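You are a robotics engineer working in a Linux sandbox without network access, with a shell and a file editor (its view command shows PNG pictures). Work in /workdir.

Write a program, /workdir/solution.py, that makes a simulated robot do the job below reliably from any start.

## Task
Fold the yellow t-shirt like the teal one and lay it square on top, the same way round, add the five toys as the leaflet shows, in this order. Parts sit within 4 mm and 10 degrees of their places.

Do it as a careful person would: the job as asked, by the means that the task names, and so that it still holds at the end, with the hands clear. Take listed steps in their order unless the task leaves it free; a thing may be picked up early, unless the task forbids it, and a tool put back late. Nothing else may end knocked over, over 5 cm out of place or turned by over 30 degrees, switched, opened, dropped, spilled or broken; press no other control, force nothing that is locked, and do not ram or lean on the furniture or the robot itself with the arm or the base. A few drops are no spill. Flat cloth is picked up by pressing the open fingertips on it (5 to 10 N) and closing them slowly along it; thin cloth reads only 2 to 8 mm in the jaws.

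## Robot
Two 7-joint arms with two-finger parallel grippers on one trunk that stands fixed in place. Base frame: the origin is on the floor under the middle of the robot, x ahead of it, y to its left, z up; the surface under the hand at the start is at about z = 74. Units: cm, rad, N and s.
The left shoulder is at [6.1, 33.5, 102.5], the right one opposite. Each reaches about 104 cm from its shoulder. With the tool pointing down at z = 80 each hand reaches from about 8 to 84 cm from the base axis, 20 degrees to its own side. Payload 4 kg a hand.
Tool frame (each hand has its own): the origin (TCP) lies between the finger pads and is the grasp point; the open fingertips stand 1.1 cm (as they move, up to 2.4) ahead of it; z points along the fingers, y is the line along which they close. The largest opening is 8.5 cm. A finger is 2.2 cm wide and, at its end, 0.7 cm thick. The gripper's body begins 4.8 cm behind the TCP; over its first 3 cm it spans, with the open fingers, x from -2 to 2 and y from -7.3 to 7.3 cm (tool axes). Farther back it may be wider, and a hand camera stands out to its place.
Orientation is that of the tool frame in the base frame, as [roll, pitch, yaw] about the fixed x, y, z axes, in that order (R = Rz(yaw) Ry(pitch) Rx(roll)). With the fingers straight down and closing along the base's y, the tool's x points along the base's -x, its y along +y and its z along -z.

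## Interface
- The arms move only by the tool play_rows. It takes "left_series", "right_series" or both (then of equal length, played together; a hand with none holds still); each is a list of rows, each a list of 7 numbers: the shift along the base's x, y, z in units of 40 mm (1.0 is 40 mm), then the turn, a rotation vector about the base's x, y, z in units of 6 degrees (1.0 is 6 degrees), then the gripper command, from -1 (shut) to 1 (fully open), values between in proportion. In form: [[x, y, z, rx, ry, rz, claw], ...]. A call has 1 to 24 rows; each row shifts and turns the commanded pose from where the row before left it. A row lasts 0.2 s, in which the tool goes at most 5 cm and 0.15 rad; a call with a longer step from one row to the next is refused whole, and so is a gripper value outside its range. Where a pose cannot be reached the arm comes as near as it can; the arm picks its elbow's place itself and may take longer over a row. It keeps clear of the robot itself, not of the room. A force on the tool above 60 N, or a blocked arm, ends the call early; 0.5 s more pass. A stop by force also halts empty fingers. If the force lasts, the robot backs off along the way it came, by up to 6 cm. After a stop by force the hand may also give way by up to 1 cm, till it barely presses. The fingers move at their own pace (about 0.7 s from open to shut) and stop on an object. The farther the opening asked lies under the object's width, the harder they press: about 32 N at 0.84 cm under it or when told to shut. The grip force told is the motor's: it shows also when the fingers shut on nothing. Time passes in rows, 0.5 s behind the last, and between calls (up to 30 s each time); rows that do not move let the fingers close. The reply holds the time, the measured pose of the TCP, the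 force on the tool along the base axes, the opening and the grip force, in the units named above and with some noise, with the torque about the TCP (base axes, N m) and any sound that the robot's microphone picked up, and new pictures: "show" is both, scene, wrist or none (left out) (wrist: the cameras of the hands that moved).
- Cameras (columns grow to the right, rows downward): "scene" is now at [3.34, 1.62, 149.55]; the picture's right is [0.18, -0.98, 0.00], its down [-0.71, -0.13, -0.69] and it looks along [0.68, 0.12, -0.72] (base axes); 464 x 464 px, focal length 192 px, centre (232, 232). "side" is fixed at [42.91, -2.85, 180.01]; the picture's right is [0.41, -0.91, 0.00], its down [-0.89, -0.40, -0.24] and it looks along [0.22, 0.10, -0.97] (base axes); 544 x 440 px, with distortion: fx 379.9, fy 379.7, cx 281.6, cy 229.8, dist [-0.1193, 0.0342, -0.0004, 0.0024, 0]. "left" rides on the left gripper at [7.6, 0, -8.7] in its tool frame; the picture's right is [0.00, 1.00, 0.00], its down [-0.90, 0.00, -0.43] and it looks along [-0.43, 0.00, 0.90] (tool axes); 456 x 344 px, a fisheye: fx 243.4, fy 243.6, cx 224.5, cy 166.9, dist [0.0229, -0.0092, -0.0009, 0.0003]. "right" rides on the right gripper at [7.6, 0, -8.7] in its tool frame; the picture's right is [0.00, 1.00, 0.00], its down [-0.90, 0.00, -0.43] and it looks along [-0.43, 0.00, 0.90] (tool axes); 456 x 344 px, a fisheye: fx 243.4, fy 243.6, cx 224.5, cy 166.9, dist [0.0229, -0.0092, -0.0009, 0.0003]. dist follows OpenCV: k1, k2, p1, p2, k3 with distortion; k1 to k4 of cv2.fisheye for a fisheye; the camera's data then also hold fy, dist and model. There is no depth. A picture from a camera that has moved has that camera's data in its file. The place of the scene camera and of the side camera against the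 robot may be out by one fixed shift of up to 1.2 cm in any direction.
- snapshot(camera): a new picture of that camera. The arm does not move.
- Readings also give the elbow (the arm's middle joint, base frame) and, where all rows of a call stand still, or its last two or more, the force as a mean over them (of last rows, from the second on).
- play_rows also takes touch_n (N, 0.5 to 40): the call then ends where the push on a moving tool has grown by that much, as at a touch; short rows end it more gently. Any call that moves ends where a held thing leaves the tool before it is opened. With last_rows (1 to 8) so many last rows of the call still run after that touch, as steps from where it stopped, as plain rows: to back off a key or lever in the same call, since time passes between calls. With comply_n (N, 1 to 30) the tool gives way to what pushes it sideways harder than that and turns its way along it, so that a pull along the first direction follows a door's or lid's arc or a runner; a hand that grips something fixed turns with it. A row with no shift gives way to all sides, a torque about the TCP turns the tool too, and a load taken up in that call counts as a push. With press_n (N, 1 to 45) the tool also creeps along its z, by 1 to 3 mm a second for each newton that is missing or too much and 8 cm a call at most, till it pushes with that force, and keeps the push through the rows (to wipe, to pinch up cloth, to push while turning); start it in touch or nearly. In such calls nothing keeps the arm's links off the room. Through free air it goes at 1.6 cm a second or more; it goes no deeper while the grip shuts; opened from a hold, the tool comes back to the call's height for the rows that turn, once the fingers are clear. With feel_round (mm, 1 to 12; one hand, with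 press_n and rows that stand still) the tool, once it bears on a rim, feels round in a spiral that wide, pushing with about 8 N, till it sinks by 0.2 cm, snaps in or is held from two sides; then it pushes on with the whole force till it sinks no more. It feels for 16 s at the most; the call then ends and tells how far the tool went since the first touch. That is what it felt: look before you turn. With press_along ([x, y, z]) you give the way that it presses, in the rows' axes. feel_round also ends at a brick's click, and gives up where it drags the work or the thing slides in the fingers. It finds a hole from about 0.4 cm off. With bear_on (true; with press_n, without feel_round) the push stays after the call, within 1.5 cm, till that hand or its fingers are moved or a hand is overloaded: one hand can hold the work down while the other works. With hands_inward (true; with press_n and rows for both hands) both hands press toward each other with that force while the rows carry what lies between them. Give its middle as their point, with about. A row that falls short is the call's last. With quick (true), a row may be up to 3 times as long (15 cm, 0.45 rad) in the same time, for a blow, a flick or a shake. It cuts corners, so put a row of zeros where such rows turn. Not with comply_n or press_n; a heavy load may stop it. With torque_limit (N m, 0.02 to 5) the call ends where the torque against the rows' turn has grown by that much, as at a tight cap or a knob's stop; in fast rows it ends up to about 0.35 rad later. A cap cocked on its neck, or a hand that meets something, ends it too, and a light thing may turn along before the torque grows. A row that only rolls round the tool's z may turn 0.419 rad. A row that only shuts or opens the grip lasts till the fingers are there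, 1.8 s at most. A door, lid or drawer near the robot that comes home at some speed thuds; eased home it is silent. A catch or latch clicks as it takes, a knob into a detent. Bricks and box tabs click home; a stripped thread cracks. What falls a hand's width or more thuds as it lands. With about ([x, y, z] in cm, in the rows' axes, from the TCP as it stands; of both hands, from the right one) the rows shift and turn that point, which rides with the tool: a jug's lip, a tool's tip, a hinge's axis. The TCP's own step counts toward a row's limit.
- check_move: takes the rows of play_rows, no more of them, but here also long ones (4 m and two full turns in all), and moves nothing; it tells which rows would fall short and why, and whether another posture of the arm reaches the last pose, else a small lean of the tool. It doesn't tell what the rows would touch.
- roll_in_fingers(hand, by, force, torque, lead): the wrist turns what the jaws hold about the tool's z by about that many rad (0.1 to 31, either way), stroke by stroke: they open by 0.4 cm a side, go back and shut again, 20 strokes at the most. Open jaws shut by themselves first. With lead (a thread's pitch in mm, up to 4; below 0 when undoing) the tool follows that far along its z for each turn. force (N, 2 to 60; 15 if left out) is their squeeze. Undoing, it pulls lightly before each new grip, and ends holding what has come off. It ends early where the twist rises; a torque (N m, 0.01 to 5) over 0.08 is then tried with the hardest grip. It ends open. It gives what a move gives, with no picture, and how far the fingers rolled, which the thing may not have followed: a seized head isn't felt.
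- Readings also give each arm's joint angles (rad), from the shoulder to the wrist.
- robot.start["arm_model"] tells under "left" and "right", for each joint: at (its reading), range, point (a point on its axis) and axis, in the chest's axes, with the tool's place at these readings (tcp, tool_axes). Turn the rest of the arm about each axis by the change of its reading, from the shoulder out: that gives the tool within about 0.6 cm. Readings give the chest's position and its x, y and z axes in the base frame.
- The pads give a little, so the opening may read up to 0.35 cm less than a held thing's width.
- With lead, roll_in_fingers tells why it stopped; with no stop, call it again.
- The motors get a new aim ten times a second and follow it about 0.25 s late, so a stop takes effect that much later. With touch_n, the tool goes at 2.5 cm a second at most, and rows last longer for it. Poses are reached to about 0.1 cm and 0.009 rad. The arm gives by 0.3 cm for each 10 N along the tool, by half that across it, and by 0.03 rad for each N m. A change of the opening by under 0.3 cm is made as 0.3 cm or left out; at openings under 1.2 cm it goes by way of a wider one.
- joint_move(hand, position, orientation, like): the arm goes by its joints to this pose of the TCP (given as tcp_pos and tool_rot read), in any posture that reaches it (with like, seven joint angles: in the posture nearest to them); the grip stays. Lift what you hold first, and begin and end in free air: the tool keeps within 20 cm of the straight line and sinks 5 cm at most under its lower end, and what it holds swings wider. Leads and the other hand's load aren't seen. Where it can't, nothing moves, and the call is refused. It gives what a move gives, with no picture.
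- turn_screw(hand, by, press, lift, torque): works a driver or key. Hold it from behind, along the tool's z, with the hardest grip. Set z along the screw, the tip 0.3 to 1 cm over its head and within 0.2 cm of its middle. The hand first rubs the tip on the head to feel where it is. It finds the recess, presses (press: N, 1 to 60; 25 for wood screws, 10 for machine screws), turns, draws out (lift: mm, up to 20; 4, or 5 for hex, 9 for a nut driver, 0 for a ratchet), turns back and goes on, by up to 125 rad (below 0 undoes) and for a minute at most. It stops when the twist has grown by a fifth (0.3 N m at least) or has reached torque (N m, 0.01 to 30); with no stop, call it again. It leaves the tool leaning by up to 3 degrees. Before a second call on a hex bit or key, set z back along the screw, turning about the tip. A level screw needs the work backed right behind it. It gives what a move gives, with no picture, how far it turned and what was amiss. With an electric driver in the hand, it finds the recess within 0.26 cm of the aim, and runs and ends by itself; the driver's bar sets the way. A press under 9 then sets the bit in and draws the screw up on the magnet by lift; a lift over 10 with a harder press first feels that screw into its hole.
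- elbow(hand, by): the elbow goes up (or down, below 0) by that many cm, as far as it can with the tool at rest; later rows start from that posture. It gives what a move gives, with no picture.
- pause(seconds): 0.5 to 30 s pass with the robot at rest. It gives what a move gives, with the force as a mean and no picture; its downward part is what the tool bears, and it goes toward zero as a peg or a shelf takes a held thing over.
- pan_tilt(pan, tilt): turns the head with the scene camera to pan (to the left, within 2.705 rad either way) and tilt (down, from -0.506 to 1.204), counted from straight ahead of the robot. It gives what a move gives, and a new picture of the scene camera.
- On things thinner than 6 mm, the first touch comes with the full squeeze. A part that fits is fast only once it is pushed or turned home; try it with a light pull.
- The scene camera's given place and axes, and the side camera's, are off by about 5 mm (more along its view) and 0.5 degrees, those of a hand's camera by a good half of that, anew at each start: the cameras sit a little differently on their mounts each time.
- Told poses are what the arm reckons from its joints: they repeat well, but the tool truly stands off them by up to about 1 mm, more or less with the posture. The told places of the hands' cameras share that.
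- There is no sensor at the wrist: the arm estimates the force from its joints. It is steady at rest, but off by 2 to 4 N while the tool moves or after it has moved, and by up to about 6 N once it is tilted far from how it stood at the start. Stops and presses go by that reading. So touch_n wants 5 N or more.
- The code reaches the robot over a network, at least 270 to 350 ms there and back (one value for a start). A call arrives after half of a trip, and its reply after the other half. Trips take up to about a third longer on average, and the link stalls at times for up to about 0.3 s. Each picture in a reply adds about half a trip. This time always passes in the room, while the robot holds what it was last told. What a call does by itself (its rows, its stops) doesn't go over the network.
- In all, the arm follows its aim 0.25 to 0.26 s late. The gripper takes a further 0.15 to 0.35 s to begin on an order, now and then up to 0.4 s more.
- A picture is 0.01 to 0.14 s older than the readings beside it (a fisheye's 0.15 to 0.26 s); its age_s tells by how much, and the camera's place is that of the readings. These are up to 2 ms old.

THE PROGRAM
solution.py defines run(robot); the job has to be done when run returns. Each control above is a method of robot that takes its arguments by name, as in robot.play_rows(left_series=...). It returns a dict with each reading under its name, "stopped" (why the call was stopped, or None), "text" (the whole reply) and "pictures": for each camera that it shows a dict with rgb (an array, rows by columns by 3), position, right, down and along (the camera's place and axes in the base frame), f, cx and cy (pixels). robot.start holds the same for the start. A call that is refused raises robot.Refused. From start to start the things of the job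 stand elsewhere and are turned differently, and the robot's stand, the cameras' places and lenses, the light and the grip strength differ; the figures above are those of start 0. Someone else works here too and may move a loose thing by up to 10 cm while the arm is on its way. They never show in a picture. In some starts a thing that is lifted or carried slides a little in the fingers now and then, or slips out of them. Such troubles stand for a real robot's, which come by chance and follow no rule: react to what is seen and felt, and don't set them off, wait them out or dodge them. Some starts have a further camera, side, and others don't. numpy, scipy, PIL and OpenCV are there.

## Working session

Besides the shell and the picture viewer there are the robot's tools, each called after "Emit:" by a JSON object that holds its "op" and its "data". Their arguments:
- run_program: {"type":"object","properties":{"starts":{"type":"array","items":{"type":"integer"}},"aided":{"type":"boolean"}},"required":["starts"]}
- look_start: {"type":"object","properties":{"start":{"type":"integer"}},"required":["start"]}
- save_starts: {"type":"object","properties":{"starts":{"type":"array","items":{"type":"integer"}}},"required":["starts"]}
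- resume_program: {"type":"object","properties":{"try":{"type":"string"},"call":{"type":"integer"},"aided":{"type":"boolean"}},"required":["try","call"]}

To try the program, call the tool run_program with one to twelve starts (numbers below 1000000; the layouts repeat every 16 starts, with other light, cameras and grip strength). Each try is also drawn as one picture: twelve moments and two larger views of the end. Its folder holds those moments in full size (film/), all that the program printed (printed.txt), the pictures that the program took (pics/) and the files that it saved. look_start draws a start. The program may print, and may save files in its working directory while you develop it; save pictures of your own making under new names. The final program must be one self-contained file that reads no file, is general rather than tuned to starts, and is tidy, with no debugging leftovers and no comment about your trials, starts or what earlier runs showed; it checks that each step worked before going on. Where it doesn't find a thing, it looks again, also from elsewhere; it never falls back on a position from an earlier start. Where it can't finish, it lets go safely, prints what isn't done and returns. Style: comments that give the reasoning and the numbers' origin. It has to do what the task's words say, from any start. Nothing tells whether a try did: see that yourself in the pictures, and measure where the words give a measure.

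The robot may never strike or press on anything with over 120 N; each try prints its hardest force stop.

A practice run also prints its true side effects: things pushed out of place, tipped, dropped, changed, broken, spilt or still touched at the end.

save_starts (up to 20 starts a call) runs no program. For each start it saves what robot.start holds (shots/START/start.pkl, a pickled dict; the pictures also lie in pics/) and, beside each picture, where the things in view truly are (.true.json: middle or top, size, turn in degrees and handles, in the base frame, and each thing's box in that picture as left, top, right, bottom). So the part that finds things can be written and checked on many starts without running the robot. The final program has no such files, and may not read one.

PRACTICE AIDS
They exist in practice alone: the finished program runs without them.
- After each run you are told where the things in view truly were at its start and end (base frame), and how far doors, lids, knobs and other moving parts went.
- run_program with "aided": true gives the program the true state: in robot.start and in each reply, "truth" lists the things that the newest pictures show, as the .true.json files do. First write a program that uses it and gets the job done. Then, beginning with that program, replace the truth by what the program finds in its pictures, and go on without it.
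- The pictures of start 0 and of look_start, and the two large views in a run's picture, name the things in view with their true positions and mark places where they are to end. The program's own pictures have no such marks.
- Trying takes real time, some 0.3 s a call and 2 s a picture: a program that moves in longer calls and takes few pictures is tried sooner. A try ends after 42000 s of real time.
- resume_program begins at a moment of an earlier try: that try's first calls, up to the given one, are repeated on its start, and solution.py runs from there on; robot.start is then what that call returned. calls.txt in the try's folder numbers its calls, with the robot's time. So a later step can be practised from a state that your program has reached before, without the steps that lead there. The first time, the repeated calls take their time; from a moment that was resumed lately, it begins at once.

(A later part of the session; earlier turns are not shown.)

View /workdir/view/a.png

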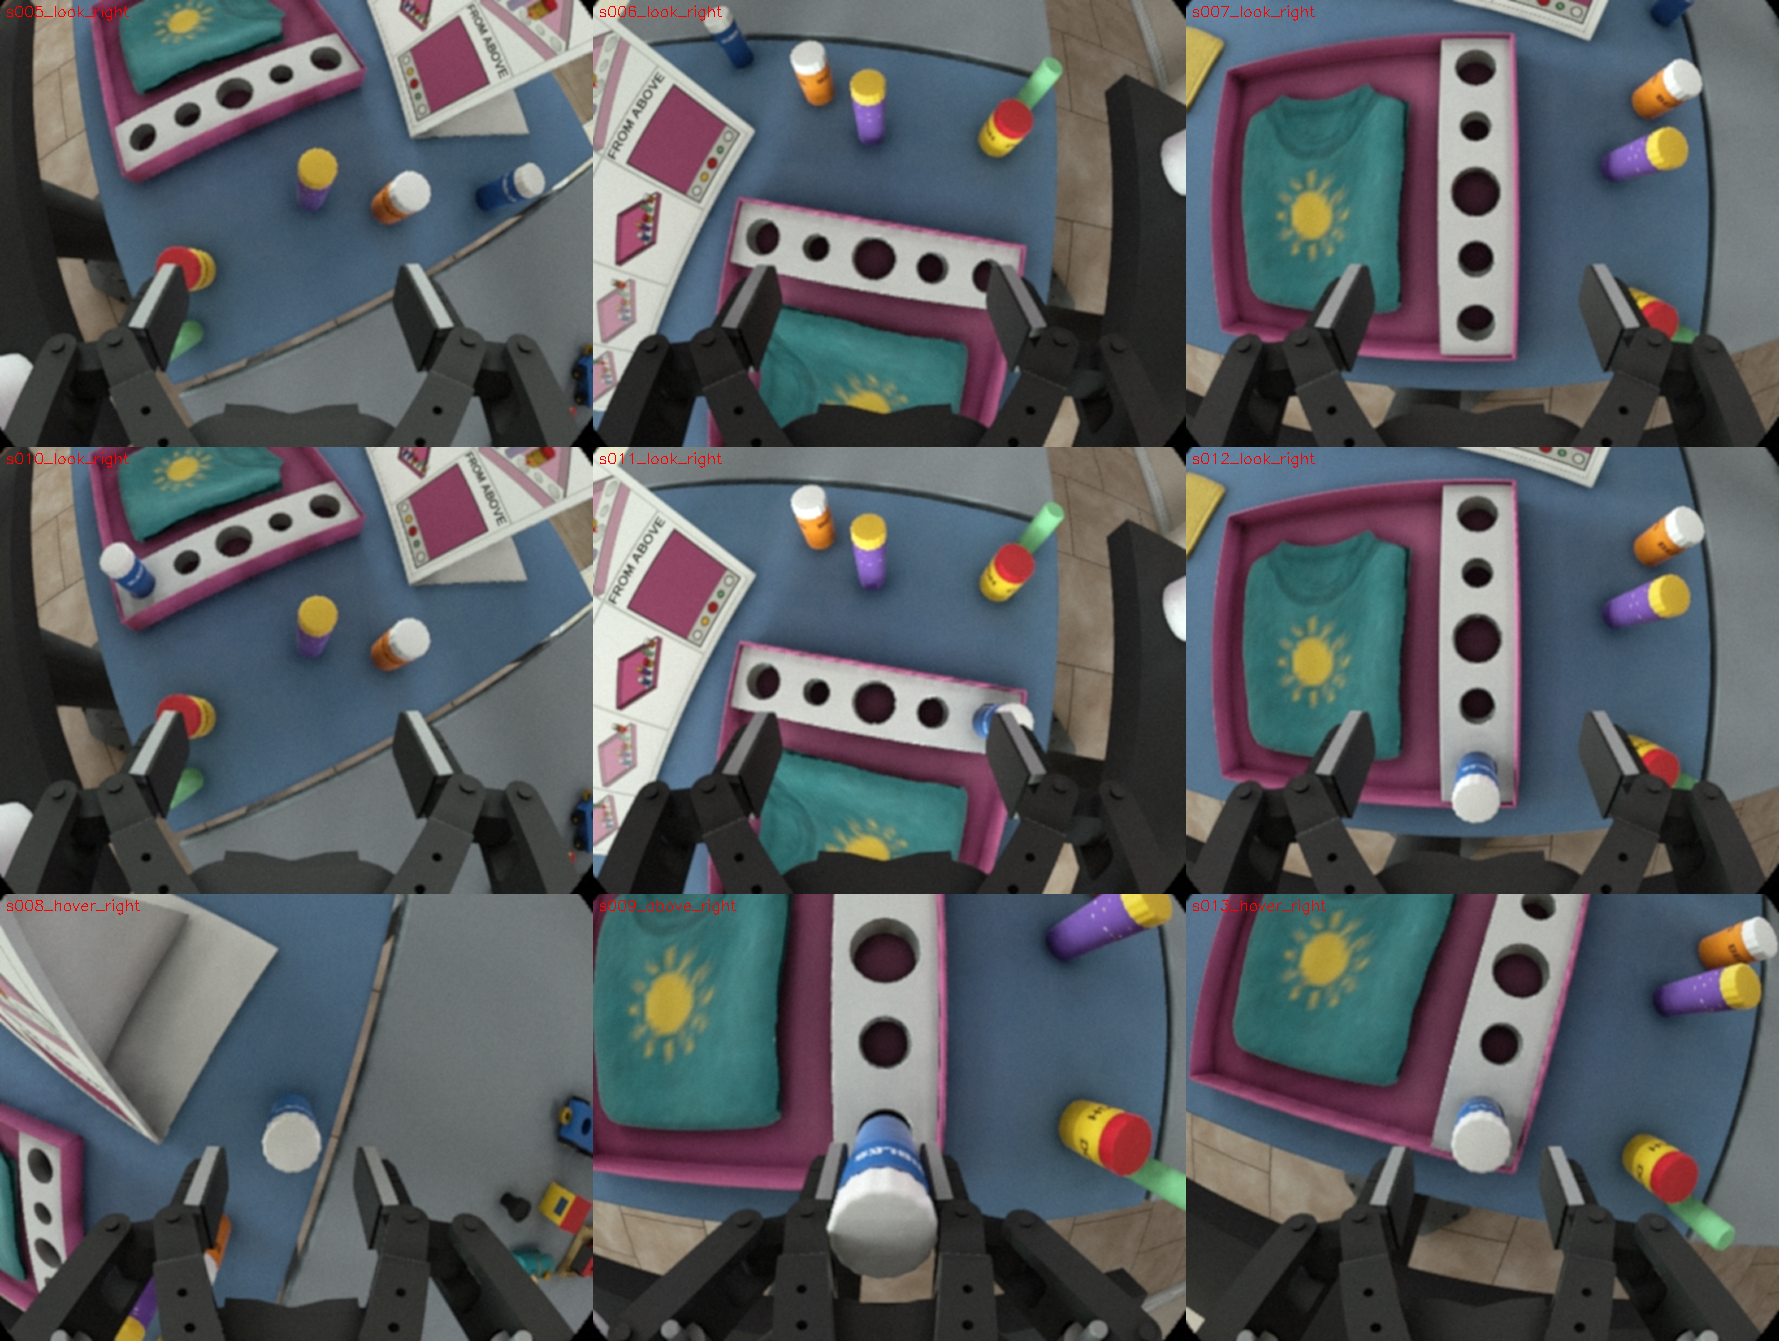

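```bash
cd /workdir; ls dev/src runs | head -80; wc -l dev/src/*
```

```text
dev/src:
a_base.py
b_seecloth.py
c_fold.py
d_seetoys.py
e_toys.py
z_dev.py

runs:
002_start0
003_start12
004_start0
004_start11
004_start13
004_start6
005_start0
005_start11
005_start12
005_start2
005_start5
005_start7
005_start8
005_start9
006_start0
006_start1
006_start13
006_start20
006_start26
006_start3
006_start8
006_start9
007_start0
007_start11
007_start13
007_start9
008_start0
008_start1
008_start11
008_start12
008_start13
008_start14
008_start2
008_start4
008_start5
008_start7
008_start8
008_start9
009_start0
009_start1
009_start11
009_start12
009_start13
009_start14
009_start4
009_start5
010_start0
010_start1
010_start11
010_start12
010_start13
010_start14
010_start15
010_start4
010_start5
010_start7
010_start8
010_start9
011_start0
011_start1
011_start10
011_start11
011_start12
011_start14
011_start2
011_start3
011_start5
011_start6
011_start7
011_start8
012_start0
  294 dev/src/a_base.py
   91 dev/src/b_seecloth.py
  250 dev/src/c_fold.py
  178 dev/src/d_seetoys.py
  236 dev/src/e_toys.py
   13 dev/src/z_dev.py
 1062 total
```

```bash
cd /workdir; cat dev/src/a_base.py dev/src/d_seetoys.py
```

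```text
"""Fold the yellow t-shirt onto the teal one in the gift tray, then seat the five toys in the tray's block.

Lengths are cm and angles degrees, in the base frame. Sizes of things were measured on the things themselves;
where they lie is always taken from pictures.
"""
from collections import namedtuple
from itertools import product

import cv2
import numpy as np
from scipy import ndimage, optimize
from scipy.spatial.transform import Rotation

TABLE = 74.0
UP = np.array([0.0, 0.0, 1.0])
HANDS = ('left', 'right')


class Failed(Exception):
    """A step did not work and cannot be made good."""


# ---------------------------------------------------------------- geometry

def turned(axis, degrees):
    return Rotation.from_euler(axis, degrees, degrees=True).as_matrix()


def tool(heading, lean):
    """Fingers down, hand camera on the side of the heading, fingertips leaning towards the heading."""
    return turned('z', heading) @ turned('y', -lean) @ np.diag([1.0, -1.0, -1.0])


def unit(vector):
    return vector / (np.linalg.norm(vector, axis=-1, keepdims=True) + 1e-9)


class Frame:
    """Axes on the table top: u along the yaw, v to the left of it, h up."""

    def __init__(self, origin, yaw=0.0):
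        self.origin = np.array([origin[0], origin[1], TABLE])
        self.yaw = float(yaw)
        self.axes = turned('z', yaw)

    def __call__(self, u, v, h=0.0):
        return self.origin + np.stack(np.broadcast_arrays(u, v, h), axis=-1) @ self.axes.T

    def local(self, point):
        return (np.asarray(point) - self.origin) @ self.axes

    def gap_to(self, other):
        """How far the worse of two points 20 cm apart lies from its twin in the other frame."""
        return max(np.linalg.norm(self(u, 0) - other(u, 0)) for u in (-10, 10))


# ---------------------------------------------------------------- cameras

class Picture:
    """A picture with the model of the camera that took it; error is how far off its told place is, in its own axes."""

    def __init__(self, data, error=(0, 0, 0)):
        self.rgb = np.float32(data['rgb']) / 255
        self.hsv = cv2.cvtColor(cv2.GaussianBlur(self.rgb, (0, 0), 0.7), cv2.COLOR_RGB2HSV)
        self.axes = np.array([data['right'], data['down'], data['along']], float).T
        self.position = np.array(data['position'], float) - self.axes @ error
        self.focal = np.array([data['f'], data.get('fy', data['f'])])
        self.centre = np.array([data['cx'], data['cy']]) - 0.5      # array indices count from a pixel's middle
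        self.fisheye = data['dist'] if data.get('model') == 'fisheye' else None

    def bent(self, angle):
        """Distance from the picture's centre, in focal lengths, of a ray at this angle to the optical axis."""
        if self.fisheye is None:
            return np.tan(np.minimum(angle, 1.5))
        return angle * (1 + sum(k * np.minimum(angle, 1.4) ** (2 * i + 2) for i, k in enumerate(self.fisheye)))

    def project(self, points):
        seen = (np.asarray(points) - self.position) @ self.axes
        across = np.linalg.norm(seen[..., :2], axis=-1, keepdims=True) + 1e-9
        return self.centre + self.focal * seen[..., :2] / across * self.bent(np.arctan2(across, seen[..., 2:]))

    def meet(self, pixel, z):
        """Where the ray of a pixel meets the level z."""
        offset = (np.asarray(pixel, float) - self.centre) / self.focal
        angles = np.linspace(0, 1.4, 200)
        angle = np.interp(np.linalg.norm(offset), self.bent(angles), angles)
        ray = self.axes @ np.append(unit(offset) * np.sin(angle), np.cos(angle))
        return self.position + ray * (z - self.position[2]) / min(ray[2], -0.05)

    def colour(self, name):
        """Per pixel, from 0 to 1: how surely it has this colour."""
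        hue, spread, least, most, darkest = COLOURS[name]
        h, s, v = cv2.split(self.hsv)
        if name == 'blue':      # the bottle has the table's hue, but a third more saturation or over
            least *= np.median(np.append(s[self.colour('table') > 0.5], 0.4))
        off = np.abs((h - hue + 180) % 360 - 180)
        ramps = ((spread - off) / 6, (s - least) / 0.1, (most - s) / 0.1, (v - darkest) / 0.08)
        return np.clip(np.min(ramps, axis=0) + 0.5, 0, 1)


# Hue, its spread, least and most saturation, least brightness. Light changes brightness a lot but hue by under
# 10 degrees, so the bounds lie midway between neighbouring colours.
COLOURS = {
    'yellow': (52, 14, 0.30, 2.0, 0.15),
    'orange': (26, 12, 0.55, 2.0, 0.15),
    'red': (358, 12, 0.58, 2.0, 0.20),
    'pink': (326, 21, 0.30, 2.0, 0.08),
    'purple': (264, 22, 0.30, 2.0, 0.12),
    'blue': (213, 16, 1.33, 2.0, 0.15),
    'table': (214, 22, 0.27, 0.68, 0.10),
    'teal': (180, 17, 0.30, 2.0, 0.15),
    'green': (122, 38, 0.22, 2.0, 0.20),
    'white': (0, 360, -1.0, 0.20, 0.48),
}


def sample(image, pixels):
    """The image between its pixels; 0 outside it."""
    pixels = np.float32(pixels)
    flat = pixels.reshape(-1, pixels.shape[-2], 2)
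    values = cv2.remap(image, flat[..., 0], flat[..., 1], cv2.INTER_LINEAR)
    return values.reshape(pixels.shape[:-1] + image.shape[2:])


class Plan:
    """A view from straight above of a level piece of a frame: rows run along u, columns along v."""

    def __init__(self, frame, u_range, v_range, h, cell):
        self.frame, self.cell = frame, cell
        self.u, self.v = np.arange(*u_range, cell), np.arange(*v_range, cell)
        self.points = frame(self.u[:, None], self.v[None, :], h)

    def of(self, picture, image):
        return sample(image, picture.project(self.points))

    def evidence(self, pictures, pro, contra):
        """From +1 (shows a colour of pro) to -1 (one of contra); 0 where hidden by something else or out of view."""
        total = sum(self.of(p, sum(map(p.colour, pro)) - sum(map(p.colour, contra))) for p in pictures)
        return np.clip(total, -1, 1)

    def fit(self, evidence, outline, yaws):
        """The frame in which an outline covers the most evidence, and the mean evidence under it (1 at best)."""
        size = int(np.linalg.norm(outline, axis=1).max() / self.cell) + 2

        def stencil(yaw):
            corners = outline @ turned('z', yaw)[:2, :2].T / self.cell + size
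            mask = np.zeros((2 * size + 1, 2 * size + 1), np.float32)
            return cv2.fillPoly(mask, [np.int32(corners[:, ::-1] * 16)], 1.0, shift=4)

        def best_place(yaw):
            score = cv2.filter2D(evidence, -1, stencil(yaw), borderType=cv2.BORDER_CONSTANT)
            return score.max(), *np.unravel_index(score.argmax(), score.shape), yaw

        inside = np.argwhere(stencil(0) > 0) - size
        smooth = cv2.GaussianBlur(evidence, (0, 0), 1.0)

        def mean_under(pose, image=smooth):
            cells = inside @ turned('z', pose[2])[:2, :2].T + pose[:2]
            return ndimage.map_coordinates(image, cells.T, order=1).mean()

        start = np.array(max(map(best_place, yaws))[1:], float)
        simplex = np.vstack([start, start + np.eye(3)])
        row, column, yaw = pose = optimize.minimize(lambda pose: -mean_under(pose), start, method='Nelder-Mead',
                                                    options={'initial_simplex': simplex, 'xatol': 0.05}).x
        origin = self.frame(self.u[0] + row * self.cell, self.v[0] + column * self.cell)
        return Frame(origin, self.frame.yaw + yaw), mean_under(pose, evidence)


def mirrored(left_half):
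    """A closed outline from the (u, v) corners of its left half."""
    half = np.array(left_half, float)
    return np.vstack([half, half[::-1] * [1, -1]])


def largest_patch(mask):
    labels, count = ndimage.label(mask)
    if count == 0:
        return mask
    return ndimage.binary_fill_holes(labels == 1 + np.bincount(labels.ravel())[1:].argmax())


# ---------------------------------------------------------------- arms

Goal = namedtuple('Goal', 'at turn gap', defaults=(None, None, None))      # place, orientation, opening; None keeps it

OPEN = 8.5
SHOULDERS = {'left': np.array([6.1, 33.5, 102.5]), 'right': np.array([6.1, -33.5, 102.5])}
WRIST = np.array([0, 0, -31.0])         # in the tool frame, from the arm model
WRIST_REACH = 71.0                      # the stretched arm spans 73.5
WRIST_NEAREST = 26.5                    # the elbow's end stop keeps the wrist 24 from the shoulder
POSTURE = {'left': [0.1, 0.5, 0.0, 1.5, 0.0, 0.8, -0.1], 'right': [-0.3, 0.5, -0.7, 1.8, 0.1, 0.5, 0.2]}   # elbows up
CAMERA = np.array([7.6, 0, -8.7])
CAMERA_AXIS = unit(np.array([-0.43, 0, 0.90]))
TCP = np.zeros(3)
FINGERTIP = np.array([-1.1, 0, 2.4])    # the corner of the shut fingers that a leaning tool holds cloth with


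def wrist_distance(hand, at, turn, point=FINGERTIP):
    return np.linalg.norm(at + turn @ (WRIST - point) - SHOULDERS[hand])


def least_lean(hand, at, heading, lean, point=FINGERTIP):
    """Leaning brings the wrist nearer to the shoulder: the least lean, from this one on, that reaches the place."""
    for lean in range(int(lean), 80):
        if wrist_distance(hand, at, tool(heading, lean), point) < WRIST_REACH:
            break
    return lean


class Arms:
    """Moves in straight legs. A leg is a dict of a Goal per hand, which places self.point of that tool."""

    def __init__(self, robot):
        self.robot, self.now = robot, robot.start
        self.point = FINGERTIP
        self.gap = {hand: self.opening(hand) for hand in HANDS}
        self.camera_error = {camera: np.zeros(3) for camera in ('scene', *HANDS)}

    def turn(self, hand):
        return Rotation.from_euler('xyz', self.now[hand + '_tool_rot']).as_matrix()

    def at(self, hand):
        return np.array(self.now[hand + '_tcp_pos']) + self.turn(hand) @ self.point

    def opening(self, hand):
        return self.now[hand + '_opening']

    def rows(self, legs, step, swing):
        """The rows of play_rows for each hand that moves, and where each hand ends."""
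        hands = [hand for hand in HANDS if any(hand in leg for leg in legs)]
        here = {hand: Goal(self.at(hand), self.turn(hand), self.gap[hand]) for hand in hands}
        rows = {hand: [] for hand in hands}
        for leg in legs:
            there = {hand: Goal(*(old if new is None else new for old, new in zip(here[hand], leg.get(hand, Goal()))))
                     for hand in hands}
            spin = {hand: Rotation.from_matrix(there[hand].turn @ here[hand].turn.T).as_rotvec() for hand in hands}
            count = int(np.ceil(max(leg.get('rows', 1),
                                    *(np.linalg.norm(there[hand].at - here[hand].at) / step for hand in hands),
                                    *(np.linalg.norm(spin[hand]) / swing for hand in hands))))
            for hand in hands:
                a, b, parts = here[hand], there[hand], np.linspace(0, 1, count + 1)
                tcp = [a.at + (b.at - a.at) * f - Rotation.from_rotvec(spin[hand] * f).apply(a.turn @ self.point)
                       for f in parts]
                for shift, f in zip(np.diff(tcp, axis=0), parts[1:]):
                    claw = np.clip((a.gap + (b.gap - a.gap) * f) / 4.26 - 1, -1, 1)
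                    rows[hand].append([*map(float, shift / 4), *map(float, np.degrees(spin[hand]) / count / 6), float(claw)])
            here = there
        return rows, here

    def can(self, *legs):
        rows, _ = self.rows(legs, step=15, swing=0.6)
        return 'every row is in reach' in self.robot.check_move(**{h + '_series': r for h, r in rows.items()})['text']

    def attempt(self, *legs, step=3.5, **options):
        """Plays the legs, step cm a row at most. True if no call was stopped and the hands arrived."""
        rows, ends = self.rows(legs, step, swing=0.13)
        for first in range(0, max(map(len, rows.values())), 24):
            series = {hand + '_series': rows[hand][first:first + 24] for hand in rows}
            self.now = self.robot.play_rows(**series, show='none', **options)
            joints(self.now, series)  # DEV
            self.gap.update({hand: (series[hand + '_series'][-1][6] + 1) * 4.26 for hand in rows})
            if self.now['stopped']:
                log('  stopped', self.now['stopped'])  # DEV
                return False
        # A press leaves the commanded pose up to 1 cm under the true one, hence the wide margin.
        return all(np.linalg.norm(self.at(hand) - ends[hand].at) < 1.6
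                   and Rotation.from_matrix(self.turn(hand) @ ends[hand].turn.T).magnitude() < 0.1 for hand in rows)

    def move(self, *legs, **options):
        if not self.attempt(*legs, **options):
            log('  short', [l for l in self.now['text'].split('\n') if 'row' in l], [{h: np.round(g.at, 1) for h, g in l.items() if h != 'rows' and g.at is not None} for l in legs])  # DEV
            raise Failed(f"a move fell short ({self.now['stopped'] or 'out of reach'})")

    def swing(self, hand, goal):
        """By the joints, which also brings the arm back into its easy posture; straight if that finds no way."""
        try:
            self.now = self.robot.joint_move(hand=hand, position=(goal.at - goal.turn @ self.point).tolist(), like=POSTURE[hand],
                                             orientation=Rotation.from_matrix(goal.turn).as_euler('xyz').tolist())
        except self.robot.Refused:
            log('  swing refused')  # DEV
            self.move({hand: goal})

    def viewpoint(self, hand, target, distance, heading=0.0, lean=25):
        """The hand's camera aimed at a target. At a lean of 25 it looks straight down; open fingers hide least."""
        sight = CAMERA + distance * CAMERA_AXIS
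        turn = tool(heading, least_lean(hand, target, heading, lean, sight))
        return Goal(target + turn @ (self.point - sight), turn, OPEN)

    def picture(self, camera, tag=''):  # DEV
        reply = self.robot.snapshot(camera=camera)  # DEV
        keep(reply, camera, tag)  # DEV
        return Picture(reply['pictures'][camera], self.camera_error[camera])  # DEV
    #FINAL def picture(self, camera):
    #FINAL     return Picture(self.robot.snapshot(camera=camera)['pictures'][camera], self.camera_error[camera])


# ---------------------------------------------------------------- seeing the toys and their holes

Pose = namedtuple('Pose', 'foot axis')      # the middle of a toy's foot, and the direction from there to its top
CAP = 1.5
CIRCLE = np.array([[np.cos(a), np.sin(a), 0] for a in np.radians(np.arange(0, 360, 10))])


class Toy(namedtuple('Toy', 'name width top_width height body cap hole')):
    """A round toy: its sizes, the colours of its body and its cap, and where along the block its hole is."""

    def middle(self, pose):
        return pose.foot + pose.axis * self.height / 2

    def rings(self, pose, heights):
        """Circles round the toy at these heights over its foot."""
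        radii = np.interp(heights, [0, self.height], [self.width, self.top_width]) / 2
        circle = CIRCLE @ upright_to(pose.axis).T
        return np.array([pose.foot + h * pose.axis + r * circle for h, r in zip(heights, radii)])

    def distance(self, pose, points):
        """From its surface; under 0 inside it."""
        along = (points - self.middle(pose)) @ pose.axis
        across = np.linalg.norm(points - self.middle(pose) - along[..., None] * pose.axis, axis=-1)
        return np.maximum(across - self.width / 2, np.abs(along) - self.height / 2)


# In the leaflet's order. Its view from above has them in a row along the block, and each hole fits only its toy.
TOYS = [Toy('bubble bottle', 3.2, 3.2, 9.2, 'blue', 'white', -11.2),
        Toy('kaleidoscope', 2.9, 2.9, 10.5, 'purple', 'yellow', -5.6),
        Toy('dough tub', 4.0, 4.0, 6.6, 'yellow', 'red', 0.0),
        Toy('chalk', 2.5, 2.2, 9.0, 'green', 'green', 5.6),
        Toy('bead tube', 3.5, 3.5, 7.8, 'orange', 'white', 11.2)]
# The block's frame has its origin under the middle hole.
BLOCK = mirrored([(-14.1, 2.9), (14.1, 2.9)])
BLOCK_TOP, HOLE_FLOOR, HOLE_PLAY = 2.9, 0.4, 0.1
BLOCK_FROM_PILE = (0.1, -15.4)
SHIRTS_TOP = 6.4


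def upright_to(axis):
    """An orientation whose z is the axis and whose y is level."""
    return turned('z', np.degrees(np.arctan2(axis[1], axis[0]))) @ turned('y', np.degrees(np.arccos(np.clip(axis[2], -1, 1))))


def maximise(score, steps):
    """The best sum of multiples of the steps, by a simplex search from zero."""
    simplex = np.vstack([np.zeros(len(steps)), np.eye(len(steps))]) - 0.25
    result = optimize.minimize(lambda x: -score(x @ steps), simplex[0], method='Nelder-Mead',
                               options={'initial_simplex': simplex, 'xatol': 0.03, 'fatol': np.inf})
    return result.x @ steps


def find_block(picture, near):
    """The block's frame by its white top, good to a few mm."""
    plan = Plan(near, (-27, 27), (-15, 15), BLOCK_TOP, 0.25)
    return plan.fit(plan.evidence([picture], ['white'], ['pink', 'table']), BLOCK, range(-15, 16, 3))[0]


def fit_holes(picture, block, toys, free):
    """The block's frame by the rims of these toys' holes, and their contrast (0.4 to 0.8 where they fit).

    free tells how many of u, v, yaw and height are fitted.
    """
    grey = picture.rgb.mean(axis=2)
    top = np.median(sample(grey, picture.project([block(toy.hole, 0, BLOCK_TOP) + CIRCLE * 2.5 for toy in toys])))
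    # Squared, the step from the white top to a hole's grey wall outweighs that from the wall to its dark floor.
    white = np.float32(np.minimum(grey / (top + 0.01), 1.2)) ** 2

    def placed(change):
        frame = Frame(block(*change[:2]), block.yaw + change[2])
        frame.origin[2] += change[3]
        return frame

    def contrast(change, image):
        rims = picture.project([placed(change)(toy.hole, 0, BLOCK_TOP) + CIRCLE * (toy.width / 2 + HOLE_PLAY) for toy in toys])
        outward = unit(rims - rims.mean(axis=1, keepdims=True))
        return np.mean(sample(image, rims + outward) - sample(image, rims - outward))

    change = np.zeros(4)
    for blur in (4, 2, 0.5):
        image = cv2.GaussianBlur(white, (0, 0), blur)
        change += maximise(lambda more: contrast(change + more, image), np.diag([0.2, 0.2, 1.0, 0.4])[:free])
    return placed(change), contrast(change, white)


def camera_error(pictures, blocks):
    """A hand camera's error of place turns with the hand and the block does not: views from three sides part the two."""
    unknowns = np.vstack([np.hstack([picture.axes, np.eye(3)[:, :2]]) for picture in pictures])
    seen = np.concatenate([block.origin - TABLE * UP for block in blocks])
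    return np.linalg.lstsq(unknowns, seen, rcond=None)[0][:3]


class Sighting:
    """What some pictures say about the pose of one toy, by the colours inside and around its outline."""

    def __init__(self, toy, pictures):
        self.toy, self.views = toy, []
        for picture in pictures:
            body, cap = picture.colour(toy.body), picture.colour(toy.cap)
            # Black is print, or a finger that hides what is behind it: it counts neither way.
            lit = np.max([np.clip((picture.hsv[..., 2] - 0.2) / 0.08, 0, 1), body, cap], axis=0)
            self.views.append((picture, body, cap, lit))

    def tally(self, pose):
        """For the body, the cap and a margin round both: the pixels of the toy's colour there, and all that count."""
        rings = self.toy.rings(pose, [0, self.toy.height - CAP, self.toy.height])
        total = np.zeros((3, 2))
        for picture, body, cap, lit in self.views:
            pixels = picture.project(rings)
            low = np.clip(np.int32(pixels.min(axis=(0, 1))) - 5, 0, None)
            high = np.clip(np.int32(pixels.max(axis=(0, 1))) + 6, 0, lit.shape[::-1])
            if (high > low).all():
                window = np.s_[low[1]:high[1], low[0]:high[0]]
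                whole, top = (hull_mask(part - low, lit[window].shape) for part in (pixels, pixels[1:]))
                parts = (np.maximum(whole - top, 0), body), (top, cap), (cv2.dilate(whole, np.ones((9, 9))) - whole, body)
                total += [[np.vdot(part, colour[window]), np.vdot(part, lit[window])] for part, colour in parts]
        return total.T

    def cover(self, pose):
        """Pixels of the right colour inside the outline, less those of a wrong one."""
        right, counted = self.tally(pose)
        return np.sum(2 * right[:2] - counted[:2])

    def likeness(self, pose):
        """From 0.6 to 0.9 where the toy is; under 0.5 where only its body's or only its cap's colour shows."""
        right, counted = self.tally(pose)
        return right / (counted + 30) @ [0.5, 0.5, -1]

    def fit(self, pose, shifts, turns=()):
        """The best pose near this one, free to shift along and to turn about the given axes."""
        def nudged(change):
            axis = Rotation.from_rotvec(change[3:]).apply(pose.axis)
            return Pose(self.toy.middle(pose) + change[:3] - axis * self.toy.height / 2, axis)

        steps = [[*(0.7 * shift), 0, 0, 0] for shift in shifts] + [[0, 0, 0, *(0.15 * turn)] for turn in turns]
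        return nudged(maximise(lambda change: self.cover(nudged(change)), np.array(steps)))

    def fit_freely(self, pose):
        """The best pose near this one. What stands or lies on the table is then fitted as such, which is more exact."""
        pose = self.fit(pose, np.eye(3), upright_to(pose.axis).T[:2])
        middle = self.toy.middle(pose)
        if pose.axis[2] > 0.96 and pose.foot[2] < TABLE + 1.5:
            return self.fit(Pose(np.append(middle[:2], TABLE), UP), np.eye(3)[:2])
        if abs(pose.axis[2]) < 0.2 and middle[2] < TABLE + self.toy.width / 2 + 1:
            axis = unit(pose.axis * [1, 1, 0])
            foot = np.append(middle[:2], TABLE + self.toy.width / 2) - axis * self.toy.height / 2
            return self.fit(Pose(foot, axis), np.eye(3)[:2], [UP])
        return pose

    def search(self):
        """Tries the toy standing and lying, on table, block and shirts, at each small patch of one of its colours."""
        guesses = []
        for picture, body, cap, _ in self.views:
            for colour, along in ((body, (self.toy.height - CAP) / 2), (cap, self.toy.height - CAP / 2)):
                _, _, stats, centres = cv2.connectedComponentsWithStats(np.uint8(colour > 0.5))
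                sizes = stats[:, cv2.CC_STAT_AREA]
                for pixel, level in product(centres[(sizes > 40) & (sizes < 3000)], TABLE + np.array([0, BLOCK_TOP, SHIRTS_TOP])):
                    guesses.append(Pose(picture.meet(pixel, level + along) - along * UP, UP))
                    lying = picture.meet(pixel, level + self.toy.width / 2)
                    guesses += [Pose(lying - along * axis, axis) for axis in CIRCLE[::3]]
        poses = [self.fit_freely(guess) for guess in sorted(guesses, key=self.likeness)[-6:]]
        resting = [pose for pose in poses if -1 < self.toy.rings(pose, [0, self.toy.height])[..., 2].min() - TABLE < 8]
        return max((pose for pose in resting if self.likeness(pose) > 0.5), key=self.likeness, default=None)


def is_seated(toy, block, pictures):
    """Do body and cap both show where the part of a seated toy over the block must be?"""
    stub = toy._replace(height=toy.height + HOLE_FLOOR - BLOCK_TOP)
    right, counted = Sighting(stub, pictures).tally(Pose(block(toy.hole, 0, BLOCK_TOP), UP))
    log('  seated', toy.name, right / (counted + 30), counted)  # DEV
    return min(right[:2] / (counted[:2] + 30)) > 0.5


def hull_mask(pixels, shape):
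    hull = cv2.convexHull(np.int32(pixels.reshape(-1, 2) * 16))
    return np.float32(cv2.fillConvexPoly(np.zeros(shape, np.uint8), hull, 255, cv2.LINE_AA, shift=4)) / 255
```

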